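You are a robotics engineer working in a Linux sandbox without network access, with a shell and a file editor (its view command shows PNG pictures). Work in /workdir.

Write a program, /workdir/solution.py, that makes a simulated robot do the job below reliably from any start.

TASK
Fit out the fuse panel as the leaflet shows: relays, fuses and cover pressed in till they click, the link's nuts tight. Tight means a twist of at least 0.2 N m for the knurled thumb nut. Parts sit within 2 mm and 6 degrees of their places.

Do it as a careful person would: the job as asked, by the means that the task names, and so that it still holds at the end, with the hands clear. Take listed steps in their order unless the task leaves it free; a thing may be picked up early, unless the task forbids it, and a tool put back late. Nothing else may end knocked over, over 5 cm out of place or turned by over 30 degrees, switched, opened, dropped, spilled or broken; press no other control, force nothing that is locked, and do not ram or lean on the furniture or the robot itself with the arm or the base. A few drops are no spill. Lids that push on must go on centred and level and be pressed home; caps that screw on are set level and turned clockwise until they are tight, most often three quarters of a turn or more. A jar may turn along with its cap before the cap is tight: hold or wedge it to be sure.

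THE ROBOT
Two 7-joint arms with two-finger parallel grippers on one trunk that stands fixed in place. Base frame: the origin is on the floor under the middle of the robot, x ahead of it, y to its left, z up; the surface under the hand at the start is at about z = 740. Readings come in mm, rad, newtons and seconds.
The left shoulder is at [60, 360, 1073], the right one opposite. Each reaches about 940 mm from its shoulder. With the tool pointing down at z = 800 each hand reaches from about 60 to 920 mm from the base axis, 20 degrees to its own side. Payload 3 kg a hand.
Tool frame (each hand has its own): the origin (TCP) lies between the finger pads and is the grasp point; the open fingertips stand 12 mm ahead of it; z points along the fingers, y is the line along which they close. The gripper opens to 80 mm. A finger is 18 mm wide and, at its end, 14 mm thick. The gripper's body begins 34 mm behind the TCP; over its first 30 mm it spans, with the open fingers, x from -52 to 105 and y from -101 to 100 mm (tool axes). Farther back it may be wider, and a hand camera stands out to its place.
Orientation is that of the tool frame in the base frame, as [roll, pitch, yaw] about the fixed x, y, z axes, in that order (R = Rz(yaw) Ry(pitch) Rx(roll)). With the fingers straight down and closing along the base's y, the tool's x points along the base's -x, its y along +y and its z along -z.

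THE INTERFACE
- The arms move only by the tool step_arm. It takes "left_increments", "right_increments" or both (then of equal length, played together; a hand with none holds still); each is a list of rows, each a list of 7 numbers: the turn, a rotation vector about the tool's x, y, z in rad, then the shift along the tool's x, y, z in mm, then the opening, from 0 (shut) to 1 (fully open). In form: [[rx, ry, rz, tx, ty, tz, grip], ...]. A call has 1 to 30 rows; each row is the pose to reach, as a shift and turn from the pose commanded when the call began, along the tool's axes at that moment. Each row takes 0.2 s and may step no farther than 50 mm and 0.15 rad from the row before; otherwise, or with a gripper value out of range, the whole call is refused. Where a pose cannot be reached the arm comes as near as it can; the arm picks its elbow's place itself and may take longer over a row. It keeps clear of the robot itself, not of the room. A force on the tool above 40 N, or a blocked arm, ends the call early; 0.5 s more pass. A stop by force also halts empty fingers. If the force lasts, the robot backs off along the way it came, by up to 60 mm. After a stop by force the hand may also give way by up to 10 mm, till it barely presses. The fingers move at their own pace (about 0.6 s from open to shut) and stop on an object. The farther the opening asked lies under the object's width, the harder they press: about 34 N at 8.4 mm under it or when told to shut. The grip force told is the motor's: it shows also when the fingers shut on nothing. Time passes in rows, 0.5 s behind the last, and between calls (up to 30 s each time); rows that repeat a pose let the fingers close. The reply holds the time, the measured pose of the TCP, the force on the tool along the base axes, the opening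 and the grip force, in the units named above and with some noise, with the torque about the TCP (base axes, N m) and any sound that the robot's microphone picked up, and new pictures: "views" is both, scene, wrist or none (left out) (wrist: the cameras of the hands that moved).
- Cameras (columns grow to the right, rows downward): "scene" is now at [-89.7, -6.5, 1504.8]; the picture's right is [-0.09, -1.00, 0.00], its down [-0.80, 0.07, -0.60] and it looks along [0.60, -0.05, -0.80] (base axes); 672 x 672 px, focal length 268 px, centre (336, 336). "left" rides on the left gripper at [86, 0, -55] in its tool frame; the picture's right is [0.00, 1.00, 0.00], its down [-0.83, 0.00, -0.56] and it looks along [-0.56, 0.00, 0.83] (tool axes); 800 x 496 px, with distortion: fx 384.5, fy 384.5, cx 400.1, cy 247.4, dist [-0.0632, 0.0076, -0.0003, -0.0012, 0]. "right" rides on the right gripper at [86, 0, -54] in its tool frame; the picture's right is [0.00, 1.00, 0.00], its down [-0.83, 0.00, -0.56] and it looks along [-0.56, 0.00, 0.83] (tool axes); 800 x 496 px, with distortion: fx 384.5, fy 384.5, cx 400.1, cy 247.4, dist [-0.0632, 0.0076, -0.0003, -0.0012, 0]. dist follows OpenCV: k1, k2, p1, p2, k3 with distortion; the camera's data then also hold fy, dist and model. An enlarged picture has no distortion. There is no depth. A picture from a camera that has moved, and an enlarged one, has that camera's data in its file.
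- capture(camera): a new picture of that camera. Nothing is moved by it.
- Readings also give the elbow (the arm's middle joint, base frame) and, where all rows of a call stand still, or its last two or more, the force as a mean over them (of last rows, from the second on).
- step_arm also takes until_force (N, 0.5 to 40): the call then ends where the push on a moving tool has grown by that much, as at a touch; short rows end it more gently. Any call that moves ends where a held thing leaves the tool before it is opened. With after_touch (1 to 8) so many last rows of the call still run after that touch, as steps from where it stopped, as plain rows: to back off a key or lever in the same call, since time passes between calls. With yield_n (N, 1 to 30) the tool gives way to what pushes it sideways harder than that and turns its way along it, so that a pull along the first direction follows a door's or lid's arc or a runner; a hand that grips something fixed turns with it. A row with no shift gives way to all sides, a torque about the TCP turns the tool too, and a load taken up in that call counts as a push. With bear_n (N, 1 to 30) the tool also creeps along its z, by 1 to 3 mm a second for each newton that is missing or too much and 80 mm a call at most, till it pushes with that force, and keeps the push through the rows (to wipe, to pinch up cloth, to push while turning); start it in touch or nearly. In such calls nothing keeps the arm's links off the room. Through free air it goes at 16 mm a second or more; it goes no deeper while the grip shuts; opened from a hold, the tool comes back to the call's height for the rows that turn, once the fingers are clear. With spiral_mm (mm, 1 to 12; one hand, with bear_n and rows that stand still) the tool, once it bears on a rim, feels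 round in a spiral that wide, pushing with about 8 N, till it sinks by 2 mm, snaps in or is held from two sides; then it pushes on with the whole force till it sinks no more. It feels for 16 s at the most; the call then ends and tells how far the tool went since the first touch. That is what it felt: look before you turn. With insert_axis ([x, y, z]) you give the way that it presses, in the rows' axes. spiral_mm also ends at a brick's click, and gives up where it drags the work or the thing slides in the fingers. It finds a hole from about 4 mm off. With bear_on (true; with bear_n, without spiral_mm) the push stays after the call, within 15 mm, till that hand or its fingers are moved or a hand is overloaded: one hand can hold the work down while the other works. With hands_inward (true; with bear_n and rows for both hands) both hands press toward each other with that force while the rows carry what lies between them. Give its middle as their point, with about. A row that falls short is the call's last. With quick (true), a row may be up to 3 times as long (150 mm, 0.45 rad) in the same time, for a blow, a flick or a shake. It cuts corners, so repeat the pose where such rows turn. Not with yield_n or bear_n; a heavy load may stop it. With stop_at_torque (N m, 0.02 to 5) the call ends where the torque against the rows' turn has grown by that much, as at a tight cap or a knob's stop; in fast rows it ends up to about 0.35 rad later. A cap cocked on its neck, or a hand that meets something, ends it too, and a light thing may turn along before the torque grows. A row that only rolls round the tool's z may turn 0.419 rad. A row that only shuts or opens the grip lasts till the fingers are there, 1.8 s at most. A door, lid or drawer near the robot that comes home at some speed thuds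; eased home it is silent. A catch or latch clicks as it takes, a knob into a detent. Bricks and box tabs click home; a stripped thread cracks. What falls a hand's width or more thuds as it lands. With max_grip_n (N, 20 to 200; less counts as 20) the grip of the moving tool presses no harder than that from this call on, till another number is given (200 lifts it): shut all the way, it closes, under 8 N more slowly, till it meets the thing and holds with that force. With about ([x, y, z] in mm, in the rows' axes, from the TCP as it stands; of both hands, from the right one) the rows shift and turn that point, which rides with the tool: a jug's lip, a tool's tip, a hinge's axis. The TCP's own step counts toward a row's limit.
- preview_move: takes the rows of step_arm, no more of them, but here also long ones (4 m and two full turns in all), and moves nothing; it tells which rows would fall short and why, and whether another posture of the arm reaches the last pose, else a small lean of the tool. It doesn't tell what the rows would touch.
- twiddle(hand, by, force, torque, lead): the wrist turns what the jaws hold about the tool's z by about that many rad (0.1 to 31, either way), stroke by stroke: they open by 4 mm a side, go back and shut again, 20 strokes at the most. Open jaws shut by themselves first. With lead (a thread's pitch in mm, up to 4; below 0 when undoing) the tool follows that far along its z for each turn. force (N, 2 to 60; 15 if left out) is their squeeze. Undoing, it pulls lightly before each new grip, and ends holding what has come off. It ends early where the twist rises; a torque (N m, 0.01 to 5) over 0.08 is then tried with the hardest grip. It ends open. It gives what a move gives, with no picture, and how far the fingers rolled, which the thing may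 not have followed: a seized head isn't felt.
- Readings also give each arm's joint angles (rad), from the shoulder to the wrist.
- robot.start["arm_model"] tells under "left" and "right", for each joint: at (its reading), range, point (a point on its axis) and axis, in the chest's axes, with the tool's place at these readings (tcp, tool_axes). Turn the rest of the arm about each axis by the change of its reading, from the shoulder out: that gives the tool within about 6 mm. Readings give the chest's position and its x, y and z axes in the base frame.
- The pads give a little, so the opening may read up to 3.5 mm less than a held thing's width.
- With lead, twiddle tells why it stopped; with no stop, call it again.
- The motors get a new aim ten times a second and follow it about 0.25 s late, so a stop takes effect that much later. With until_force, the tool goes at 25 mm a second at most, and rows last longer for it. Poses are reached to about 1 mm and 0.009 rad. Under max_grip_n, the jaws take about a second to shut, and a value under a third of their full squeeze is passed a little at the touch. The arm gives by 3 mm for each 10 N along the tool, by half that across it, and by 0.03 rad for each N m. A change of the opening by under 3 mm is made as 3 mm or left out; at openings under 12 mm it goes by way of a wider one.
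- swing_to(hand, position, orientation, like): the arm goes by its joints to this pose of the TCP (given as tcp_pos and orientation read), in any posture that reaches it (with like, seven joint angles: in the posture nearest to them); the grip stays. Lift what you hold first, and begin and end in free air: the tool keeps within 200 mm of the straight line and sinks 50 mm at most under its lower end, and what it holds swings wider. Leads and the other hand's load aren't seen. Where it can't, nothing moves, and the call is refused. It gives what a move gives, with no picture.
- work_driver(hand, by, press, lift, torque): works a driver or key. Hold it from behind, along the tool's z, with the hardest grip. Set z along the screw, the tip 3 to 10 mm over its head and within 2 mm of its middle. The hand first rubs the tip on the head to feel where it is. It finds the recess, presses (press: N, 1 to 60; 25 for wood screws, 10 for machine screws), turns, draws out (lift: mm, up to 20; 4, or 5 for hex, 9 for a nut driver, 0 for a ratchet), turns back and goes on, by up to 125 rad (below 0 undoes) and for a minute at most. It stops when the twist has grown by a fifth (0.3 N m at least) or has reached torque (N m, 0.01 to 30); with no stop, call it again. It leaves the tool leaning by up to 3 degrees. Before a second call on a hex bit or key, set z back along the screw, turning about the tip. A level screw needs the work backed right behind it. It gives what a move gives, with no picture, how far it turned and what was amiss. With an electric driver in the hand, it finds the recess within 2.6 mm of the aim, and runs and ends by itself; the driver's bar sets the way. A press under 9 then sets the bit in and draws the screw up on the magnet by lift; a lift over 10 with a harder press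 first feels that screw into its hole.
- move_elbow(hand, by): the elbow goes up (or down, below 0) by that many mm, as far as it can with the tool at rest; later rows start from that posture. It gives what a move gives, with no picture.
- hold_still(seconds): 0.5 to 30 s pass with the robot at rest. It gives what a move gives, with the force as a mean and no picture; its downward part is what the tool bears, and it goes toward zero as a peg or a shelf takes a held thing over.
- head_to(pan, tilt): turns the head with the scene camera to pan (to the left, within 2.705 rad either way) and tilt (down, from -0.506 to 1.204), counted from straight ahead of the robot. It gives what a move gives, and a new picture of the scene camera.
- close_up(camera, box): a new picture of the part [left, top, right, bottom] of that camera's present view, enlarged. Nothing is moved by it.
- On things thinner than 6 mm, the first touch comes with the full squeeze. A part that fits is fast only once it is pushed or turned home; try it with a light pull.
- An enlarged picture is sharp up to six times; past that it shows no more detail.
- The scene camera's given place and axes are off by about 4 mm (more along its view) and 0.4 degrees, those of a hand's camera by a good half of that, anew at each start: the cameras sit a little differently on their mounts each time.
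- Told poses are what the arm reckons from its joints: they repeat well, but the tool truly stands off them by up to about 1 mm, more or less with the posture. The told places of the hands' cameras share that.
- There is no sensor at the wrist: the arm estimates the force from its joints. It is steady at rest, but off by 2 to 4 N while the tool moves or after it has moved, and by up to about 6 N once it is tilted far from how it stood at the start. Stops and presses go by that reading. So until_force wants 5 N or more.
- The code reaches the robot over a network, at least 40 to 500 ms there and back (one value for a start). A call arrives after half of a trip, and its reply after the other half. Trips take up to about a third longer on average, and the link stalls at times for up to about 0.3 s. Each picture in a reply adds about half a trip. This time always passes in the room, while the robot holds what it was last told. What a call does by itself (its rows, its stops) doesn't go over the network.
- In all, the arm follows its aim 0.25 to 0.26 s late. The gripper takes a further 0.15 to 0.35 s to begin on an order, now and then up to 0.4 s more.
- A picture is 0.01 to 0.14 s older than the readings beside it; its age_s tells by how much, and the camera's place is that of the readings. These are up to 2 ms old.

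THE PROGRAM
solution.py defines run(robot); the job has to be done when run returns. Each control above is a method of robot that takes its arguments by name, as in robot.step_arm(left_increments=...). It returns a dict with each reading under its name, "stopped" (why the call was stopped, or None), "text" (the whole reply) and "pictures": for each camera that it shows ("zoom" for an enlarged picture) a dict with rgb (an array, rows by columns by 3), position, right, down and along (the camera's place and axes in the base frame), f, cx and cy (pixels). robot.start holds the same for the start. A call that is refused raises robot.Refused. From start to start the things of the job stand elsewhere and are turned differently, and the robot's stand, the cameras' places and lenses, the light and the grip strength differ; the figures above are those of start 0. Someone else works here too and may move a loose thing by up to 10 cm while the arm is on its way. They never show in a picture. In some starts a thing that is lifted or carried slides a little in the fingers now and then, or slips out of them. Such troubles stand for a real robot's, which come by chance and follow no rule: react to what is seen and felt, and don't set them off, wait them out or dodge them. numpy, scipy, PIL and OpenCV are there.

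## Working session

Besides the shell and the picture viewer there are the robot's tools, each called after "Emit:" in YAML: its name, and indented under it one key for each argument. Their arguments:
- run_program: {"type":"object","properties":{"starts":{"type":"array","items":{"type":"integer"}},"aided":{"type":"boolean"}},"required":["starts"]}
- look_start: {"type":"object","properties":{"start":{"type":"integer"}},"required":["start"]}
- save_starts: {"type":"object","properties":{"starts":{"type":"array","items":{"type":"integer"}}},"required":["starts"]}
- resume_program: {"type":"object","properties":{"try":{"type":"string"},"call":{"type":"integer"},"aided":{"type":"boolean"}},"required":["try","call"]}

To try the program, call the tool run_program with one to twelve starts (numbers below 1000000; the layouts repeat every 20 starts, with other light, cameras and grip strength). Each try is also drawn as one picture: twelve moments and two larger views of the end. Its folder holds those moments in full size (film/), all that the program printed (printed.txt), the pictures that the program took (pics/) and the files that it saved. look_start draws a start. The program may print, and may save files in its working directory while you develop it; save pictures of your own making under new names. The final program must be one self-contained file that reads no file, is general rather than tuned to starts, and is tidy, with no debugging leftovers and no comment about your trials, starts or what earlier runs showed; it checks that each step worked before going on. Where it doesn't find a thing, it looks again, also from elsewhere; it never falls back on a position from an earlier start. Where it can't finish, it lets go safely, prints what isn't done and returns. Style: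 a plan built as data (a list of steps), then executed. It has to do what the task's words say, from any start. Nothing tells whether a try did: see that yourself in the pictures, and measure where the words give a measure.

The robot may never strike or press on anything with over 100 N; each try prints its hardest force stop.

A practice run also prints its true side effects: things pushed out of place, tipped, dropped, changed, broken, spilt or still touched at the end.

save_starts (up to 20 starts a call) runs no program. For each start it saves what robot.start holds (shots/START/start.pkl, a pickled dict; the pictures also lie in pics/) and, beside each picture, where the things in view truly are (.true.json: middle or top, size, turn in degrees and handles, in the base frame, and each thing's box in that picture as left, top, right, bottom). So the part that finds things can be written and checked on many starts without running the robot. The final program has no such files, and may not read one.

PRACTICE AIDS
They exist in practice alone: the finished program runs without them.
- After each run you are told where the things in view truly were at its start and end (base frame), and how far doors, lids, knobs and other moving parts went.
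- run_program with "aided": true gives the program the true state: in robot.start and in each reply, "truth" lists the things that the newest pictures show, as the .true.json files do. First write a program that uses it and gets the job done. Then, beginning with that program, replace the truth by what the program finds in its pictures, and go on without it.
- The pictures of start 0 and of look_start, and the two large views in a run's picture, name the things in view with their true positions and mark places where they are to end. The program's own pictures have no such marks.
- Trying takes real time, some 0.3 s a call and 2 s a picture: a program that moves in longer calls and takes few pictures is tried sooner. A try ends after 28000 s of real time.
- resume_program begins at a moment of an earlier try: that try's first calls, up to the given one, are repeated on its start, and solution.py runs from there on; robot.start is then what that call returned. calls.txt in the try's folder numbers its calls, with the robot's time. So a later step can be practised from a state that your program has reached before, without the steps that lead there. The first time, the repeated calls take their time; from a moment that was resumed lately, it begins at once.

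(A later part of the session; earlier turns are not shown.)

```bash
cd /workdir && tail -5 src/b_shapes.py; head -22 src/c_vision.py; cat src/c_vision2.py src/e_arms.py
```

```text
ROOM = Boxes.spanning([(-1500, 700), (-645, -445), (-700, 1500)], [(560, 760), (-645, 1500), (-700, 1500)],
                      [(20, 500), (440, 1400), (0, 110)])
WORK_AREA = ((-235, 300), (-440, 470))


# ---------------------------------------------------------------- pictures and model fitting

class Lens:
    """What has been learnt about one camera: its true seat on the mount and its colour cast."""

    def __init__(self):
        self.error = np.eye(4)
        self.balance = None

    def learn_cast(self, pictures):
        """Take the pale parts of these pictures, which are mostly bench, for neutral."""
        rgb = np.concatenate([picture.rgb[::8, ::8].reshape(-1, 3) for picture in pictures]).astype(np.float32) + 1
        shares = rgb / rgb.mean(1, keepdims=True)
        pale = (np.ptp(shares, axis=1) < 0.25) & (rgb.mean(1) > 0.6 * np.median(rgb)) & (rgb.max(1) < 250)
        self.balance = 1 / np.median(shares[pale], axis=0) if pale.any() else np.ones(3, np.float32)


def told_pose(data):
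    u, _, v = np.linalg.svd(np.c_[data['right'], data['down'], data['along']])
    return pose(u @ v, data['position'])


# ---------------------------------------------------------------- recognising the parts

def directions(count):
    """Unit vectors spread evenly over the sphere."""
    heights, angles = np.linspace(-1, 1, 2 * count + 1)[1::2], np.arange(count) * 2.399963
    return np.c_[np.sqrt(1 - heights ** 2) * np.cos(angles), np.sqrt(1 - heights ** 2) * np.sin(angles), heights]


def turn_onto(a, b):
    """The shortest turn that takes one direction to another."""
    axis = np.cross(a, b)
    axis = unit(axis) if np.linalg.norm(axis) > 1e-6 else unit(np.cross(a, [0.6, 0.8, 0.001]))
    return turn(axis * np.arccos(np.clip(np.dot(unit(a), unit(b)), -1, 1)))


def attitudes(ups, yaws, span=2 * PI):
    """Orientations that bring each of these directions of a part upward, at evenly spread headings."""
    return [turn(k * span / yaws * Z) @ turn_onto(unit(np.array(up, float)), Z) for up in ups for k in range(yaws)]


DICE = np.random.default_rng(0)
CUBE_TURNS = pose(Rotation.create_group('O').as_matrix())


def centre_of(views, spot, radius):
    """The point near a spot on which the pictures' patches agree."""
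    steps = np.linspace(-1, 1, 21)
    disc = np.array([p for p in itertools.product(steps, steps) if np.hypot(*p) <= 1])
    for _ in range(4):
        normal, pull = 0.02 * np.eye(3), 0.02 * spot
        for picture, likeness, _ in views:
            pixel, depth = picture.project(spot)
            pixels = pixel + disc * radius * picture.f / depth
            like = sample(likeness, pixels) * picture.inside(pixels)
            slant = (like @ pixels / (like.sum() + 1e-6) - picture.centre) / picture.f
            ray = unit(picture.pose[:3, :3] @ np.r_[slant, 1])
            across = (np.eye(3) - np.outer(ray, ray)) * like.mean() * picture.inside(pixels).mean() ** 6 * 4
            normal, pull = normal + across, pull + across @ picture.pose[:3, 3]
        spot = np.linalg.solve(normal, pull)
    return spot


def colour_share(kind, colour, place, pictures, screens):
    """How much of a part's body shows its colour in the pictures."""
    points = apply(place, np.array(list(itertools.product((-0.6, 0, 0.6), repeat=3))) * kind.body)
    shares = []
    for picture in pictures:
        pixels = picture.project(points)[0]
        seen = picture.inside(pixels) & ~(screens + picture.robot_boxes).hide(points, picture.pose[:3, 3])
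        shares += list(sample(picture.likeness(colour), pixels[seen]))
    return np.sum(shares) / (len(shares) + 3)


def distinct(fits, count):
    kept = []
    for one in fits:
        if len(kept) < count and all(np.any(np.array(apart(one.pose, other.pose)) > (3, 0.2)) for other in kept):
            kept.append(one)
    return kept


def shaken(p, by, count):
    """Poses strewn round this one by about `by` mm."""
    sixes = DICE.normal(size=(count, 6)) * by * np.repeat([1, 0.08], 3)
    return [shift(*six[:3]) @ p @ turn(six[3:]) for six in sixes]


def height_over(ground, shape, poses):
    return ground.distance(apply(poses, shape.solid.corners())).min(-1)


def recognise(kind, colour, spot, pictures, screens, ground):
    """The pose in which a part of this kind best explains the pictures round a spot."""
    guesses = [shift(*spot) @ attitude for attitude in kind.attitudes]
    lifted = [shift(*DICE.normal(0, 2.5, 2), 12) @ p for p in guesses]
    guesses += [raised(p, -above) for p, above in zip(lifted, height_over(ground, kind.shape, np.array(lifted)))]
    fits = fit(kind.shape, guesses, pictures, screens, colour, windows=(8, 6, 5, 4, 3))
    fits = fit(kind.shape, [one.pose for one in distinct(fits, 20)], pictures, screens, colour)
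    for attempt in range(4):
        guesses = [one.pose @ other_way for one in distinct(fits, 2) for other_way in kind.lookalikes]
        guesses += [p for one in distinct(fits, 4) for p in [one.pose] + shaken(one.pose, 2.5, 8)]
        fits = fit(kind.shape, guesses, pictures, screens, colour, windows=COARSE[2:])
        sunk = -height_over(ground, kind.shape, np.array([one.pose for one in fits]))
        fits = [fits[k] for k in np.argsort([-one.evidence for one in fits] * (1 - ramp(sunk, 4, 9)))]
        if not 0.3 + 0.08 * attempt < fits[0].support < 0.75 - 0.04 * attempt:
            break
    return fits[0]


def lid_places(pictures, half_x, half_y, frame, area, height, known, count=5):
    """Where the pictures show the four edges of a level rectangle: (score, pose), best first."""
    xs, ys = (np.arange(low, high, 1.0) for low, high in area)
    grid = apply(frame, np.stack(np.broadcast_arrays(xs[:, None], ys, height), -1).reshape(-1, 3))
    views = []
    for picture in pictures:
        pixels = picture.project(grid)[0].reshape(len(xs), -1, 2)
        seen = sample(picture.free_of(known), pixels) * picture.inside(pixels, 6)
        tone = sample(picture.tone(1.5), pixels)
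        slopes = [cv2.Sobel(tone, -1, *d) / 8 for d in ((0, 1), (1, 0))]
        views.append((seen.astype(np.float32), *((a * b).sum(-1) for a, b in itertools.combinations_with_replacement(slopes, 2))))
    seen = sum(view[0] for view in views)
    yaws, scores = np.arange(0, PI, 0.04), []
    reach = int(np.hypot(half_x, half_y) / 2) + 2
    for yaw in yaws:
        sides = []
        for angle, offset, half in ((yaw, half_x, half_y), (yaw + PI / 2, half_y, half_x)):
            c, s = np.cos(angle), np.sin(angle)
            edge = 0
            for weight, xx, xy, yy in views:
                across = np.float32(c * c) * xx + np.float32(2 * c * s) * xy + np.float32(s * s) * yy
                clear = np.maximum(5 * across - 4 * (xx + yy), 0) / (xx + yy + np.float32(0.006 ** 2))
                edge = edge + weight * cv2.dilate(clear, np.ones((3, 3)))
            edge = cv2.resize(edge / (seen + 0.5), None, fx=0.5, fy=0.5, interpolation=cv2.INTER_AREA)
            for side in (offset, -offset):
                steps = np.linspace(-half, half, 150)[:, None] * (-s, c) + side * np.array([c, s])
                kernel = np.zeros((2 * reach + 1,) * 2, np.float32)
                np.add.at(kernel, tuple((steps / 2 + reach).round().astype(int).T), 1 / 150)
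                sides.append(cv2.filter2D(edge, -1, kernel, borderType=cv2.BORDER_CONSTANT))
        scores.append(np.prod(np.array(sides) + 0.1, axis=0) ** 0.25 - 0.1)
    which, best = np.argmax(scores, axis=0), np.max(scores, axis=0)
    found = []
    for _ in range(count):
        i, j = np.unravel_index(best.argmax(), best.shape)
        spot = shift(xs[0] + 2 * i + 0.5, ys[0] + 2 * j + 0.5, height)
        found.append((best[i, j], frame @ spot @ turn(yaws[which[i, j]] * Z)))
        cv2.circle(best, (int(j), int(i)), 4, -1.0, -1)
    return found


# ---------------------------------------------------------------- moving the arms

class Setback(Exception):
    """Something did not work out; the step is taken up again from what is seen then."""


class NoWay(Setback):
    """A move was not begun, for want of a clear way."""


STAND = Boxes.spanning([(-350, 190), (-520, 520), (0, 745)], [(-140, -40), (-50, 50), (745, 1560)])
UNSEEN_BENCH = Boxes.spanning([(250, 1500), (-900, 900), (0, 850)])
UNSEEN_WALL = Boxes.spanning([(-900, 1500), (-400, 0), (0, 2000)])
UNSEEN_LEAFLET = Boxes.spanning([(135, 360), (-330, 290), (0, 10)]) + Boxes(
    shift(135, -20) @ turn(0.47 * Y) @ shift(40, 0, 150), (40, 310, 150))
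SHUT, WIDE = 0.0, 80.0
BARRED = 100.0
STANDOFF = 45.0


def backed(tool, by):
    return tool @ shift(z=-by)


def seat_error(pictures, mount, opening):
    """How far a hand's camera sits from where it is said to, by pictures of the fingers."""
    told = pictures[0].told
    for picture in pictures:
        picture.told, picture.robot_boxes = told, Boxes()
    offsets = itertools.product(np.arange(-7.5, 8, 2.5), np.arange(-7.5, 8, 2.5), np.arange(-12, 13, 3))
    guesses, marks = [told @ shift(*offset) @ inverse(mount) for offset in offsets], finger_marks(opening)
    rough = fit(marks, guesses, pictures, windows=(2, 1.5, 1), freedom=(3, 3, 3, 1e-4, 1e-4, 1e-4), slop=0.01)
    best = fit(marks, [one.pose for one in rough[:12]], pictures, windows=FINE,
               freedom=(3, 3, 3, 0.002, 0.002, 0.002), slop=0.01)[0]
    if best.support < 0.7:
        raise Setback('a hand camera does not make out its fingers')
    return inverse(mount) @ inverse(best.pose) @ told


class Camera:
    """One of the three cameras."""

    def __init__(self, cell, name):
        data = cell.robot.start['pictures'][name]
        self.cell, self.name, self.lens = cell, name, Lens()
        self.f, self.centre = data['f'], np.array([data['cx'], data['cy']])
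        self.size = np.array(data['rgb'].shape[1::-1])
        self.barrel = data['dist'][0] if 'dist' in data else 0.0
        self.first_pose = told_pose(data)

    def pose(self):
        return self.first_pose

    def close_up(self, points):
        """An enlarged picture that just takes in these points."""
        slant = project(self.pose(), 1.0, 0.0, points)[0].clip(-1.5, 1.5)
        pixels = self.centre + self.f * slant * (1 + self.barrel * (slant ** 2).sum(1, keepdims=True))
        low, high = pixels.min(0).clip(0, self.size), pixels.max(0).clip(0, self.size)
        half = self.size / 2 * np.clip(((high - low) / self.size).max(), 1 / 6, 0.96)
        middle = np.clip((low + high) / 2, half + 1, self.size - half - 1)
        box = np.r_[middle - half, middle + half].round().astype(int).tolist()
        data = self.cell.robot.close_up(camera=self.name, box=box)['pictures']['zoom']
        return Picture(data, self.lens, self.cell.robot_boxes(self))

    def picture_of_part(self, shape, p, margin=10.0):
        return self.close_up(shape.solid.grown(margin).at(p).corners())

    def picture_of(self, centre, radius, height=20.0):
        """A close-up of a round patch of about that height."""
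        angles = np.arange(8) * PI / 4
        return self.close_up(centre + np.c_[radius * np.cos(angles), radius * np.sin(angles), [height, -height] * 4])


class HandCamera(Camera):
    def __init__(self, arm):
        super().__init__(arm.cell, arm.name)
        self.arm = arm
        self.mount = inverse(arm.tool) @ self.first_pose

    def pose(self):
        return self.arm.tool @ self.mount

    def tool_in(self, picture):
        return picture.told @ inverse(self.mount)

    def calibrate(self):
        """Learn how the camera really sits, from where it sees the open fingers."""
        arm = self.arm
        pictures = [self.picture_of(apply(arm.tool, (0, side * (arm.gap / 2 + 6), 0)), 20, 13) for side in (1, -1)]
        self.lens.error = seat_error(pictures, self.mount, arm.gap)


class Arm:
    """One arm: its readings, what it holds, and moves that keep clear of everything known."""

    def __init__(self, cell, name):
        start = cell.robot.start
        self.cell, self.name, self.side = cell, name, 1 if name == 'left' else -1
        self.chain = Chain(start['arm_model'][name], pose(np.transpose(start['chest axes']), start['chest position']))
        self.aim = None  # the pose commanded, which the tool follows to within a millimetre
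        self.read(start)
        self.opening = self.gap
        self.camera = HandCamera(self)
        self.other = None
        self.load = self.handle = self.grip = None  # a part, what it is held by, and the tool's pose in its frame
        self.parking = shift(350, 40 + 410 * self.side, 1050) @ pointing_down()

    def read(self, reply):
        orientation = Rotation.from_euler('xyz', reply[f'{self.name}_orientation']).as_matrix()
        self.tool = pose(orientation, reply[f'{self.name}_tcp_pos'])
        if self.aim is None or np.any(np.array(apart(self.aim, self.tool)) > (2.2, 0.03)):
            self.aim = self.tool
        self.joints = np.array(reply[f'{self.name}_joint angles'])
        self.gap, self.force = reply[f'{self.name}_finger_gap'], np.array(reply[f'{self.name}_ft_force'])

    def boxes(self):
        """The hand and its load, in the tool frame."""
        load = self.load.kind.shape.solid.at(inverse(self.grip)) if self.load else Boxes()
        return hand_boxes(self.gap) + load

    def load_pose(self):
        return self.tool @ inverse(self.grip)

    def link_clearance(self, joints, with_other=True):
        """For each posture, how far the links keep from the room, the leaflet and the other arm."""
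        balls, radius = self.chain.balls(joints), self.chain.ball_radius
        big = self.cell.furniture()
        if with_other:
            big += self.other.boxes().at(self.other.tool)
        clear = (big.distance(balls) - radius).min(1)
        if with_other:
            theirs = self.other.chain.balls(self.other.joints)[0]
            clear = np.minimum(clear, ball_gaps(balls, theirs, radius))
        return clear

    def clearance(self, joints):
        """For each posture, how far the whole arm and its load keep from everything."""
        tools, other = self.chain.tools(joints), self.other
        things = self.cell.obstacles() + other.boxes().at(other.tool)
        hand = self.boxes()
        theirs = apply(inverse(tools), other.chain.balls(other.joints)[0])
        return np.min([hand.gaps(things, tools, far=25).min(1), self.link_clearance(joints),
                       (hand.distance(theirs) - other.chain.ball_radius).min(1)], axis=0)

    def postures(self, targets, with_other=False):
        """The best posture for each target, and its cost: low for an easy one with room to spare."""
        joints, usable = self.chain.postures(targets, SWIVELS)
        clear = self.link_clearance(joints.reshape(-1, 7), with_other).reshape(usable.shape)
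        cost = (0.3 * np.abs(SWIVELS) + ramp(clear, 60, 0) ** 2 * 2 + ramp(self.chain.slack(joints), 0.45, 0.1) ** 2
                + BARRED * (~usable | (clear < 10)))
        best = np.arange(len(cost)), cost.argmin(1)
        return joints[best], cost[best]

    def way_is_clear(self, a, b):
        joints = np.linspace(a, b, 3 + int(np.abs(a - b).max() / 0.05))
        if self.load:
            over_bench = self.cell.inland(self.chain.tools(joints)[:, :3, 3])
            if over_bench.min() < min(30, over_bench[0] - 10, over_bench[-1] - 10):
                return False
        clear = self.clearance(joints)
        return clear.min() > max(1.0, min(20.0, 0.8 * clear[0], 0.8 * clear[-1]))

    def ways_to(self, goal):
        """Series of postures that end at the goal, the shortest first."""
        ends = np.array([self.joints, goal] * 2)
        tools = self.chain.tools(ends)
        middle = (tools[:2, :3, 3].mean(0) + self.cell.hub() + (0, 100 * self.side, 0)) / 2
        aims = np.array([raised(tools[0], 70), raised(tools[1], 70), backed(tools[2], 110), backed(tools[3], 110)])
        beside, reached = self.chain.solve(aims, ends)
        reached &= self.chain.slack(beside) > 0.05
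        homes, cost = self.postures([shift(*middle[:2], z) @ pointing_down(yaw)
                                     for z, yaw in ((900, 0), (960, 1.5), (960, -1.5), (1040, 0))] + [self.parking], True)
        stages = [beside[::2][reached[::2]], homes[cost < BARRED], beside[1::2][reached[1::2]]]
        ways = [[self.joints] + [q for q in chosen if q is not None] + [goal]
                for chosen in itertools.product(*([None, *stage] for stage in stages))]
        return sorted(ways, key=lambda way: np.linalg.norm(np.diff(way, axis=0), axis=1).sum() + 0.3 * len(way))

    def swing(self, target, joints, tries=2):
        orientation = Rotation.from_matrix(target[:3, :3]).as_euler('xyz')
        try:
            reply = self.cell.call('swing_to', hand=self.name, position=target[:3, 3].tolist(),
                                   orientation=orientation.tolist(), like=joints.tolist())
        except self.cell.robot.Refused as refusal:
            if not tries:
                raise NoWay(f'the {self.name} arm cannot swing there: {refusal}')
            halfway = (self.joints + joints) / 2
            self.swing(self.chain.tools(halfway)[0], halfway, tries - 1)
            return self.swing(target, joints, tries - 1)
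        if reply['stopped']:
            raise Setback(f'the {self.name} arm was stopped: {reply["stopped"]}')
        self.aim = target

    def get_clear(self):
        """If the hand is close to anything, draw it back or lift it, whichever frees it better."""
        if self.clearance(self.joints[None])[0] < 4:
            aims = np.array([backed(self.tool, STANDOFF), raised(self.tool, STANDOFF)])
            joints, _ = self.chain.solve(aims, [self.joints] * 2)
            self.glide(aims[np.argmax(self.clearance(joints) + (3, 0))], until_force=20)

    def travel(self, target, joints=None):
        """Go through free air to the target, into the best posture or into one like the given."""
        if joints is None:
            (joints,), (cost,) = self.postures([target], True)
            reached = cost < BARRED
        else:
            (joints,), (reached,) = self.chain.solve(target[None], [joints])
        if not reached:
            raise NoWay(f'the {self.name} arm has no posture for its next pose')
        self.get_clear()
        checked = {}
        for way in self.ways_to(joints):
            for a, b in zip(way, way[1:]):
                key = a.tobytes() + b.tobytes()
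                if key not in checked:
                    checked[key] = self.way_is_clear(a, b)
                if not checked[key]:
                    break
            else:
                for between in way[1:-1]:
                    self.swing(self.chain.tools(between)[0], between)
                return self.swing(target, joints)
        raise NoWay(f'the {self.name} arm finds no clear way')

    def park(self):
        if apart(self.tool, self.parking)[0] > 10:
            self.travel(self.parking)

    def play(self, sixes, **options):
        """Run rows, given as shifts and turns of the tool from its present aim."""
        rows = [[*map(float, six[3:]), *map(float, six[:3]), float(self.opening / WIDE)] for six in sixes]
        aim = self.aim @ nudge(sixes[-1])
        reply = self.cell.call('step_arm', **{f'{self.name}_increments': rows}, **options)
        self.aim = self.tool if reply['stopped'] or 'bear_n' in options else aim
        return reply

    def glide(self, target, step=25.0, **options):
        """Go straight to the target; True unless something ended the move early."""
        distance, angle = apart(self.aim, target)
        count = int(np.clip(np.ceil(max(distance / step, angle / 0.1)), 1, 30))
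        whole = as_six(inverse(self.aim) @ target)
        return not self.play([whole * (k + 1) / count for k in range(count)], **options)['stopped']

    def set_fingers(self, opening):
        self.opening = float(np.clip(opening, SHUT, WIDE))
        self.play([np.zeros(6)])

    def bear(self, force, circle=0.0):
        """Push down with this force, going round in a circle meanwhile or else giving way sideways; True at a click."""
        axis = -self.tool[2, :3]
        if circle:
            across, angles = unit(np.cross(axis, Y)), np.linspace(0, 3 * PI, 15)[:, None]
            ring = circle * (np.cos(angles) * across + np.sin(angles) * np.cross(axis, across))
            reply = self.play(np.r_[np.c_[ring, 0 * ring], np.zeros((1, 6))], bear_n=force, insert_axis=axis.tolist())
        else:
            reply = self.play(np.zeros((7, 6)), bear_n=force, yield_n=2, insert_axis=axis.tolist())
        return 'snap' in reply['text']

    def viewpoints(self, centre, distance):
        """Tool poses from which the camera sees the point, with postures and costs."""
        tools = []
        for yaw, (tilt, slant), more in itertools.product(np.arange(12) * PI / 6, VIEW_ANGLES, (1.0, 1.35, 2.0)):
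            sight = distance * more * np.array([-np.sin(slant), 0, np.cos(slant)])
            tool = pointing_down(yaw, tilt)
            tools.append(shift(*(centre - apply(tool, self.camera.mount[:3, 3] + sight))) @ tool)
        tools = np.array(tools)
        joints, cost = self.postures(tools, True)
        eyes, things = apply(tools, self.camera.mount[None, :3, 3])[:, 0], self.cell.obstacles()
        cost += 2.5 * (np.linalg.norm(eyes - centre, axis=1) / distance - 1)
        cost += BARRED * (self.boxes().gaps(things, tools).min(1) < 22)
        cost += 3.0 * np.array([things.hide(centre[None] + 8 * Z, eye)[0] for eye in eyes])
        return tools, joints, cost, unit(eyes - centre)


def ball_gaps(balls, theirs, radius):
    gaps = np.linalg.norm(balls[..., :, None, :] - theirs[..., None, :, :], axis=-1) - radius[:, None] - radius
    return gaps.min((-1, -2))


SWIVELS = (0.0, 0.35, -0.35, 0.75, -0.75)
VIEW_ANGLES = ((0.0, 0.45), (-0.3, 0.5))  # the tool's tilt, and the angle of the line of sight to the tool's axis
```

```bash
cd /workdir && cat src/f_kinds.py src/g_cell.py src/g_look.py
```

```text
# ---------------------------------------------------------------- the kinds of part

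class Handle:
    """Two opposite faces by which a part can be held. In its frame y is the closing line and z points down."""

    def __init__(self, axis, width, face, centre=(0, 0, 0), cost=0.0, overlaps=(), avoid=Boxes(), grit=1.0):
        down = Y if axis is Z else -Z
        self.frame = pose(np.c_[np.cross(axis, down), axis, down], centre)
        self.width, self.face, self.cost, self.overlaps, self.avoid = width, face, cost, overlaps, avoid
        self.round = face[0] == 0
        xs, zs = ((np.arange(n) + 0.5 - n / 2) * 2 * half / n for half in face for n in [int(half) + 1])
        self.sides = [apply(self.frame, list(itertools.product(xs, [y], zs)))
                      for y in ((0,) if self.round else (width / 2, -width / 2))]
        self.weight = grit * max(2 * face[0], 1) * 2 * face[1] / len(self.sides[0])

    def contact(self, grips):
        """How many mm2 of the faces lie well on the pads, for tool poses in the part's frame."""
        areas = []
        for side in self.sides:
            x, _, z = np.moveaxis(apply(inverse(grips), side), -1, 0)
            areas.append((ramp(np.abs(x), 9, 7) * ramp(z, FINGERTIP, FINGERTIP - 2) * ramp(z, -5, -3)).sum(-1))
        return self.weight * np.min(areas, axis=0)

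    def squared(self, grip):
        """The nearest grip that lies flat on both faces."""
        closing = grip[:3, 1]
        axis = unit(closing * (1, 1, 0)) if self.round else self.frame[:3, 1] * np.sign(closing @ self.frame[:3, 1])
        position = grip[:3, 3] - axis * (axis @ (grip[:3, 3] - self.frame[:3, 3]))
        return shift(*position) @ turn_onto(closing, axis) @ pose(grip[:3, :3])

    def holds(self, grip, gap):
        distance, angle = apart(grip, self.squared(grip))
        return distance < 2 and angle < 0.12 and abs(gap + 1 - self.width) < 2.5

    def from_above(self, tilts):
        """Grips on the top of the part."""
        return np.array([self.frame @ shift(z=-self.face[1]) @ turn(tilt * Y) @ shift(z=overlap - FINGERTIP) @ way
                         for tilt in tilts for overlap in self.overlaps for way in (np.eye(4), HALF_TURN)])


class Kind:
    """One kind of part: how it looks and lies, how it is held, and how it goes into its seat."""

    def __init__(self, name, shape, body, attitudes, lookalikes, handles, rests, twins, tilts, hover, push, entered, side):
        self.name, self.shape = name, shape
        self.side = side  # 1 if it is kept left of the panel, -1 if right
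        self.body = np.array(body)  # half the size of the coloured body
        self.attitudes, self.lookalikes = attitudes, lookalikes  # where recognition starts, and what it may confuse
        self.handles = handles
        self.rests = rests  # which of its directions may point up when it is put down; the first is the best
        self.twins = turns(np.arange(twins) * 2 * PI / twins, Z)  # turns that leave it as it is
        self.tilts = tilts  # how the hand may lean while fitting it
        self.hover = hover  # height over its seat at which it is just clear of the panel
        self.push, self.entered = push, entered  # once in its opening, this force takes it under this height


TIPPED = [(0.5, 1, 0), (-0.5, 1, 0), (0, 1, 0.5), (0, 1, -0.5)]
LEANS = (0, 0.25, -0.25, 0.5, -0.5)
FUSE_KIND = Kind(
    'fuse', FUSE, (14.55, 4.45, 10.8), attitudes([X, Y, Z, (0, 1, 1.3), (1.3, 1, 0)] + TIPPED, 8, PI), CUBE_TURNS,
    handles=[Handle(X, 29.1, (4.45, 10.8), overlaps=(7.5, 10, 12.5), grit=1.3), Handle(Y, 8.9, (14.55, 10.8), cost=0.3),
             Handle(Z, 34.3, (7, 0.4), (0, 0, -6.35), cost=1.5, grit=5.5)],
    rests=(Y, -Y), twins=2, tilts=LEANS, hover=24, push=16, entered=8, side=1)
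RELAY_KIND = Kind(
    'relay', RELAY, (12, 14, 13.5), attitudes([X, Y, Z, (1, 1, 1)] + TIPPED, 8, PI), CUBE_TURNS,
    handles=[Handle(Y, 28, (12, 13.5), overlaps=(8, 12, 16)), Handle(X, 24, (14, 13.5), overlaps=(8, 12, 16)),
             Handle(Z, 38, (7, 7), (0, 0, -5.5), cost=1.2, grit=0.4)],
    rests=(Z, X, -X, Y, -Y), twins=2, tilts=LEANS, hover=21, push=16, entered=3.5, side=1)
NUT_KIND = Kind(
    'thumb nut', NUT, (9, 9, 5),
    attitudes([Z, -Z], 4) + attitudes([X, (1, 0, 0.6), (1, 0, -0.6), (1, 0, 2), (1, 0, -2)], 12), [turn(PI * X)],
    handles=[Handle(X, 25.6, (0, 5), overlaps=(8,), grit=14),
             Handle(X, 14, (0, 6), (0, 0, -11), cost=0.2, avoid=NUT.solid[:6], grit=12),
             Handle(Z, 22, (5, 5), (0, 0, -6), cost=1.0)],
    rests=(Z, -Z), twins=12, tilts=(0,), hover=14, push=3, entered=9.5, side=-1)
LINK_KIND = Kind(
    'battery link', LINK, (6.9, 9.4, 5), attitudes([Z, -Z, Y, (0.25, 0, 1), (-0.25, 0, 1)], 18, PI),
    [turn(k * PI / 2 * X) for k in range(4)],
    handles=[Handle(Y, 18.9, (6.9, 6.5), (0, 0, -1.5), overlaps=(7, 10)),
             Handle(X, 13.8, (9.4, 5), cost=0.6, overlaps=(7.5,), avoid=LINK.solid[:1]),
             Handle(Y, 18, (38, 1.5), (0, 0, -6.5), cost=1.5, grit=1.5)],
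    rests=(Z,), twins=2, tilts=LEANS, hover=17, push=4, entered=4, side=-1)
COVER_KIND = Kind(
    'cover', COVER, (22.2, 75, 14.6), [], [],
    handles=[Handle(X, 44.4, (14, 14.6), overlaps=(10, 16)), Handle(X, 44.4, (60, 14.6), cost=2.0),
             Handle(Z, 29.2, (20, 60), cost=2.0)],
    rests=(Z, X, -X), twins=1, tilts=LEANS, hover=31, push=22, entered=5, side=-1)


class Part:
    """A part: where it lies (None in a hand or when that is not known), and its seat in the panel once fitted."""

    def __init__(self, kind, colour):
        self.kind, self.colour = kind, colour
        self.tint = colour if colour in COLOURS else None
        self.pose = self.seat = self.last_seen = None
        self.mishaps = []

    def __str__(self):
        return f'{self.colour} {self.kind.name}'

    def solid(self):
        return self.kind.shape.solid.at(self.pose)

    def lose(self, where):
        self.pose, self.seat, self.last_seen, self.mishaps = None, None, where, []


# ---------------------------------------------------------------- the workplace

SPOT = Boxes.spanning([(-8, 8), (-8, 8), (-1, 1)])
PLAIN_FIRST = ('green', 'yellow', 'orange', 'red', 'blue', 'black', 'grey', 'clear')
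RECOGNISED = 0.5
EMPTY = 3.0  # fingers that shut closer than this hold nothing
ON_BENCH = (30, 30, 1.5, 1e-4, 1e-4, 1)


def total(groups):
    return sum(groups, Boxes())


def rims(shape):
    """Thin boxes along the four sides of a plate."""
    x, y, z = shape.solid.halves[0]
    return Boxes([shift(x, 0, z), shift(-x, 0, z), shift(0, y, z), shift(0, -y, z)], [(0, y, z)] * 2 + [(x, 0, z)] * 2)


class Cell:
    """The robot, the bench and everything on it."""

    def __init__(self, robot, parts):
        self.robot, self.parts = robot, parts
        self.arms = self.left, self.right = Arm(self, 'left'), Arm(self, 'right')
        self.left.other, self.right.other = self.right, self.left
        self.scene = Camera(self, 'scene')
        self.bench = self.panel = self.rack = self.board = self.leaflet = None
        self.moved = set()  # the shapes of those among them that have left their places

    def call(self, control, **arguments):
        reply = getattr(self.robot, control)(**arguments)
        for arm in self.arms:
            arm.read(reply)
        if reply['stopped'] and 'as much as was asked' not in reply['stopped'] and any(arm.load for arm in self.arms):
            self.call('hold_still', seconds=0.6)
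        for arm in self.arms:
            if arm.load and arm.gap < EMPTY:
                part, arm.load = arm.load, None
                part.lose(arm.tool[:3, 3])
                raise Setback(f'the {part} slipped out of the {arm.name} hand')
        return reply

    def holder(self, part):
        return next((arm for arm in self.arms if arm.load is part), None)

    def hub(self):
        """A place over the bench that both hands reach well."""
        return np.array([450, 0, 900]) if self.bench is None else np.array([self.bench[0, 3] - 130, -20, 900])

    def inland(self, points):
        """How far behind the bench's front edge the points are."""
        return apply(inverse(self.bench), points)[..., 0] - WORK_AREA[0][0]

    def robot_boxes(self, camera):
        return total((fingers(arm.gap) if camera is arm.camera else arm.boxes()).at(arm.tool) for arm in self.arms)

    def furniture(self):
        """The big things; where one has not been seen yet, all the room that it may take."""
        if self.bench is None:
            arm = self.right
            outmost = min(arm.boxes().at(arm.tool).corners()[:, 1].min(),
                          (arm.chain.balls(arm.joints)[0, :, 1] - arm.chain.ball_radius).min())
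            return STAND + UNSEEN_BENCH + UNSEEN_WALL.at(shift(y=min(-530, outmost - 10)))
        leaflet = UNSEEN_LEAFLET.at(self.bench) if self.leaflet is None else LEAFLET.solid.at(self.leaflet)
        return STAND + (BENCH + ROOM).at(self.bench) + leaflet

    def fixtures(self):
        return [(shape, p) for shape, p in ((PANEL, self.panel), (RACK, self.rack), (BOARD, self.board))
                if p is not None]

    def placed(self, but=None):
        """The parts whose places are known, apart from those in the hands."""
        return [part for part in self.parts if part.pose is not None and part is not but]

    def obstacles(self, but=None):
        return (self.furniture() + total(shape.solid.at(p) for shape, p in self.fixtures())
                + total(part.solid() for part in self.placed(but)))

    def screens(self, but=None):
        return (total(shape.opaque.at(p) for shape, p in self.fixtures())
                + total(part.kind.shape.opaque.at(part.pose) for part in self.placed(but)))

    def ground(self):
        return BENCH.at(self.bench) + total(shape.solid[:1].at(p) for shape, p in self.fixtures())

    def set_panel(self, p):
        self.panel = p
        for part in self.parts:
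            if part.seat is not None:
                part.pose = p @ part.seat

    # ---- finding the fixtures

    def spot_panel(self, pictures):
        """The panel's rough place, by its black blocks in the scene camera's picture."""
        (score, p), = places(patches(pictures, 'black'), PANEL.solid[1:7], shift(z=BENCH_HEIGHT),
                             ((300, 1000), (-500, 300)), (17,), yaws=np.arange(-12, 13) * 0.04, count=1, rim=22)
        if score < 0.3:
            raise Setback('the panel is not in sight')
        self.bench = raised(p, -17)

    def find_fixture(self, shape, colour, patch, height, pictures, near, reach, swing):
        """Fit a flat thing that lies within `reach` mm and `swing` rad of a pose."""
        area = [(-reach - half, reach + half) for half in shape.solid.halves[0, :2]]
        found = places(patches(pictures, colour), patch, near, area, (height,), np.arange(-swing, swing, 0.03), count=2)
        guesses = [raised(p, -height) @ shift(x, y) for _, p in found for x in (-4, 0, 4) for y in (-4, 0, 4)]
        best = fit(shape, guesses, pictures, self.screens_for(shape), colour, freedom=ON_BENCH)[0]
        if best.support < 0.35:
            raise Setback('the panel or one of the boards is not made out')
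        return best.pose

    def screens_for(self, shape):
        return total(part.kind.shape.opaque.at(part.pose) for part in self.placed())

    def find_panel(self, pictures):
        near = self.bench if self.panel is None else self.panel
        self.set_panel(self.find_fixture(PANEL, 'black', PANEL.solid[1:7], 20, pictures, near, 130, 0.4))

    def find_board(self, shape, side, pictures):
        return self.find_fixture(shape, 'wood', shape.solid[:1], 6, pictures, self.bench @ shift(-20, 255 * side), 90, 0.4)

    def find_leaflet(self, pictures):
        """First its lower edge, then its ends."""
        flat = dict(freedom=FLAT, slop=1.5)
        guesses = [self.bench @ shift(x, -30) @ turn(yaw * Z)
                   for x in range(120, 200, 6) for yaw in np.arange(-5, 6) * 0.03]
        fits = fit(LEAFLET, guesses, pictures, windows=(4, 3, 2, 1), **flat)
        guesses = [one.pose @ shift(y=y) for one in distinct(fits, 2) for y in range(-130, 131, 5)]
        self.leaflet = fit(LEAFLET, guesses, pictures, windows=(3, 2, 1, 0.7), **flat)[0].pose

    # ---- finding the parts

    def accounted_for(self):
        """The things that could be taken for a part, as far as they are known."""
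        fixed = total((shape.solid[1:] + rims(shape)).at(p) for shape, p in self.fixtures())
        parts = total(part.solid() for part in self.placed())
        return (fixed + parts).grown(1.5) + LEAFLET.solid.at(self.leaflet).grown(6)

    def pick_out(self, wanted, pictures, area):
        """Give as many of the wanted parts as these pictures show in an area of the bench their poses."""
        for colour in PLAIN_FIRST:
            missing = [part for part in wanted if part.colour == colour and part.pose is None]
            if missing and colour == 'clear':
                self.pick_out_cover(missing[0], pictures, area)
            elif missing:
                self.pick_out_colour(missing, pictures, area)

    def pick_out_colour(self, missing, pictures, area):
        colour = missing[0].colour
        kinds = list({part.kind.name: part.kind for part in self.parts if part.colour == colour}.values())
        views = patches(pictures, colour, self.accounted_for(), outlined=colour in ('black', 'grey'))
        for score, spot in places(views, SPOT, self.bench, area, (6, 14, 22, 30), count=len(missing) + 6, rim=30):
            showing = [picture for picture in pictures if picture.shows(spot[:3, 3])]
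            taken = total(part.solid() for part in self.placed()).distance(spot[:3, 3]) < 2
            if score < 0.12 or all(part.pose is not None for part in missing):
                return
            if taken or len(showing) < 2:
                continue
            centre, screens = centre_of([view for view in views if view.picture in showing], spot[:3, 3], 20), self.screens()
            fits = {kind: recognise(kind, colour, centre, showing, screens, self.ground()) for kind in kinds}
            kind = max(kinds, key=lambda kind: fits[kind].support)
            p = fits[kind].pose
            free = self.obstacles().distance(p[:3, 3]) > 0
            share = colour_share(kind, colour, p, showing, screens)
            if fits[kind].support > RECOGNISED and share > 0.25 and free:
                for part in [part for part in missing if part.kind is kind and part.pose is None][:1]:
                    part.pose = self.rested(kind, p)

    def rested(self, kind, p):
        """The pose, let down or lifted onto the ground if it is close to that."""
        above = height_over(self.ground(), kind.shape, p)
        return raised(p, -above) if above < 1.5 else p

    def pick_out_cover(self, cover, pictures, area):
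        known, screens = self.accounted_for() + PANEL.solid[:1].at(self.panel), self.screens()
        fits = []
        for lying, (half_x, half_z) in ((np.eye(4), COVER_KIND.body[::2]), (turn(PI / 2 * Y), COVER_KIND.body[::-2])):
            found = lid_places(pictures, half_x, 75, self.bench, area, 2 * half_z + 3, known)
            guesses = [p @ shift(x, y, z - half_z) @ turn(tilt * X) @ lying for _, p in found
                       for z, tilt in ((-3, 0), (3, 0), (0, 0.04), (0, -0.04))
                       for x, y in ((0, 0), (3, 0), (-3, 0), (0, 4), (0, -4))]
            fits += fit(COVER, guesses, pictures, screens, windows=COARSE[2:])
            best = max(fits, key=lambda one: one.evidence)
            if best.support > 0.45:
                break
        if best.support > 0.4:
            p = max((best.pose, best.pose @ HALF_TURN), key=lambda p: label_share(p, pictures))
            cover.pose = self.rested(cover.kind, p)


def label_share(cover, pictures):
    """How yellow the place of the cover's label is, in the picture that shows it best."""
    points = apply(cover, np.array(list(itertools.product([-22.2], np.linspace(-22, 22, 23), np.linspace(-4, 6, 6)))))
    shares = []
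    for picture in pictures:
        pixels = picture.project(points)[0]
        if unit(picture.pose[:3, 3] - points.mean(0)) @ cover[:3, 0] < -0.25 and picture.inside(pixels).mean() > 0.6:
            shares.append((sample(picture.likeness('yellow'), pixels) * picture.inside(pixels)).mean())
    return max(shares, default=0.08)


# ---------------------------------------------------------------- looking

ZONES = {1: ((-235, 240), (60, 440)), -1: ((-235, 240), (-440, -60))}  # where the rack's and the board's parts lie
SLIGHTLY = (3, 3, 1.5, 0.004, 0.004, 0.015)
PLAIN_TO_SEE = 25  # so much of a thing's edges has to be in view for its absence to tell


def tiles(frame, xs, ys):
    return apply(frame, [(x, y, 12) for x in xs for y in ys])


def nearer_arm(cell, point):
    return min(cell.arms, key=lambda arm: length(point[:2] - arm.chain.shoulder[:2]))


def look_round(arm, centres, radius, distance, count):
    """Pictures of these points from several sides."""
    arm.other.park()
    tools, joints, cost, sides = arm.viewpoints(np.mean(centres, axis=0), distance)
    alike, pictures = np.zeros(len(cost)), []
    while len(pictures) < count * len(centres):
        k = np.argmin(cost + 4 * alike + 0.15 * length(joints - arm.joints))
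        if cost[k] >= BARRED:
            raise NoWay(f'the {arm.name} arm finds no place to look from')
        cost[k] = 2 * BARRED
        with suppress(NoWay):
            arm.travel(tools[k], joints[k])
            pictures += [arm.camera.picture_of(centre, radius) for centre in centres]
            alike = np.maximum(alike, ramp(sides @ sides[k], 0.7, 1))
    if arm.camera.lens.balance is None:
        arm.camera.lens.learn_cast(pictures)
    return pictures


def survey(cell):
    """Find the panel, the leaflet, the rack, the board and the parts."""
    for arm in cell.arms:
        arm.park()
        arm.camera.calibrate()
    overview = cell.scene.picture_of(np.array([650, -100, BENCH_HEIGHT]), 400)
    cell.scene.lens.learn_cast([overview])
    cell.spot_panel([overview])
    middle = look_round(cell.right, tiles(cell.bench, [40], [0]), 150, 260, 2)
    cell.find_panel(middle)
    cell.scene.lens.error = inverse(overview.told) @ shift(*(cell.panel - cell.bench)[:2, 3]) @ overview.pose
    cell.bench = cell.panel
    cell.find_leaflet([overview, cell.scene.picture_of(apply(cell.bench, (190, -40, 60)), 280)] + middle)
    for side in (-1, 1):
        survey_zone(cell, side, middle)


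def survey_zone(cell, side, more=()):
    """Look the rack (side 1) or the board (side -1) over, with the loose parts round it."""
    arm = cell.left if side > 0 else cell.right
    pictures = look_round(arm, tiles(cell.bench, (-85, 75), (170 * side, 320 * side)), 115, 280, 3)
    wanted = [part for part in cell.parts if part.kind.side == side and part.seat is None and not cell.holder(part)]
    for part in wanted:
        part.pose = None
    if side > 0:
        cell.rack = cell.find_board(RACK, side, pictures)
    else:
        cell.board = cell.find_board(BOARD, side, pictures)
    cell.pick_out(wanted, pictures + list(more), ZONES[side])


def leads(cell, part):
    """Places at which to look for a missing part, the likeliest first."""
    if part.last_seen is not None:
        yield part.last_seen
    if part.tint:
        for arm in cell.arms:
            arm.park()
        pictures = [cell.scene.picture_of(centre, 215) for centre in tiles(cell.bench, [0], (-290, 0, 290))]
        views = patches(pictures, part.colour, cell.accounted_for(), outlined=part.colour in ('black', 'grey'))
        for score, spot in places(views, SPOT, cell.bench, WORK_AREA, (6, 20), count=3, rim=30):
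            if score > 0.15:
                yield spot[:3, 3]
    yield from tiles(cell.bench, (-120, 80), part.kind.side * np.array([130, 320, -50, -260]))


def look_for(cell, part):
    """Search the bench for a part whose place is not known."""
    for spot in leads(cell, part):
        x, y, _ = apply(inverse(cell.bench), spot)
        area = [(max(low, middle - 150), min(high, middle + 150)) for middle, (low, high) in zip((x, y), WORK_AREA)]
        with suppress(NoWay):
            pictures = look_round(nearer_arm(cell, spot), tiles(cell.bench, [x], [y]), 140, 240, 3)
            refresh(cell, pictures, apply(cell.bench, (x, y, 0)), 200)
            cell.pick_out([one for one in cell.parts if not cell.holder(one)], pictures, area)
        if part.pose is not None:
            return
    raise Setback(f'the {part} is not to be found')


def is_gone(seen, support=0.3):
    return seen.amount > PLAIN_TO_SEE and seen.support < support


def refresh(cell, pictures, centre, reach):
    """Bring the places of the things round a point up to date."""
    for name, shape, colour in (('panel', PANEL, None), ('rack', RACK, None), ('board', BOARD, None)):
        p = getattr(cell, name)
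        if shape.solid.at(p).distance(centre) < reach:
            guesses = [p @ shift(x, y) for x, y in ((0, 0), (5, 0), (-5, 0), (0, 5), (0, -5))]
            seen = fit(shape, guesses, pictures, cell.screens_for(shape), colour, freedom=SLIGHTLY)[0]
            if seen.support > 0.4:
                setattr(cell, name, levelled(seen.pose))
            elif is_gone(seen, 0.2) and seen.amount > 3 * PLAIN_TO_SEE:
                cell.moved.add(shape)
    cell.set_panel(cell.panel)
    for part in cell.placed():
        if part.seat is None and length(part.pose[:3, 3] - centre) < reach + part.kind.shape.size:
            seen = fit(part.kind.shape, [part.pose] + shaken(part.pose, 2, 6), pictures, cell.screens(but=part),
                       part.tint, freedom=(5, 5, 5, 0.2, 0.2, 0.2))[0]
            if seen.support > 0.45 and seen.amount > PLAIN_TO_SEE:
                part.pose = seen.pose
            elif is_gone(seen, 0.4):
                part.lose(part.pose[:3, 3])


def inspect(arm, part):
    """Take a close look at a part that is about to be picked up, and at its surroundings."""
    cell, kind, centre = arm.cell, part.kind, part.pose[:3, 3]
    pictures = look_round(arm, [centre], kind.shape.size + 45, 170 + kind.shape.size / 2, 2)
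    refresh(cell, pictures, centre, 60)
    if part.pose is None:
        raise Setback(f'the {part} no longer lies where it did')
    if len(kind.lookalikes):
        screens = cell.screens(but=part)
        same, other = (fit(kind.shape, guesses, pictures, screens, part.tint, windows=COARSE[2:])[0]
                       for guesses in (part.pose, part.pose @ kind.lookalikes))
        if other.evidence > 1.1 * same.evidence + 2:
            part.pose = other.pose


def relocate(cell):
    """Find again whichever of panel, rack and board has been moved."""
    for shape, side in ((PANEL, 0), (RACK, 1), (BOARD, -1)):
        if shape in cell.moved:
            cell.moved.remove(shape)
            if side:
                survey_zone(cell, side)
            else:
                cell.find_panel(look_round(cell.right, [cell.panel[:3, 3]], 200, 300, 2))


def examine_load(arm):
    """Measure how the load sits in the fingers."""
    part, tool = arm.load, arm.tool
    shape = part.kind.shape
    pictures = [arm.camera.picture_of_part(shape, arm.load_pose())]
    square = arm.handle is not None and abs(arm.gap + 1 - arm.handle.width) < 2.5
    if square:
        slides = [shift(x, 0, z) @ turn(a * Y) for x in (0, -4, 4) for z in (0, -4, 4) for a in (0, -0.2, 0.2)]
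        seen = fit(shape, tool @ slides @ inverse(arm.handle.squared(arm.grip)), pictures, colour=part.tint,
                   windows=COARSE[1:] + (0.35,), freedom=(8, 0.2, 8, 0.01, 0.4, 0.01), axes=tool[:3, :3], slop=0.01)[0]
    if not square or seen.support < 0.45:
        fits = fit(shape, shaken(arm.load_pose(), 4, 150), pictures, colour=part.tint, windows=(6, 5) + COARSE)
        seen = fit(shape, [p for one in distinct(fits, 4) for p in [one.pose] + shaken(one.pose, 2, 10)], pictures,
                   colour=part.tint)[0]
        arm.handle = None
        if seen.support < 0.45:
            return pictures
    before, arm.grip = arm.grip, inverse(seen.pose) @ tool
    if len(part.kind.twins) > 2:
        arm.grip = turn(heading(before @ inverse(arm.grip)) * Z) @ arm.grip
    arm.handle = arm.handle or next((one for one in part.kind.handles if one.holds(arm.grip, arm.gap)), None)
    return pictures
```

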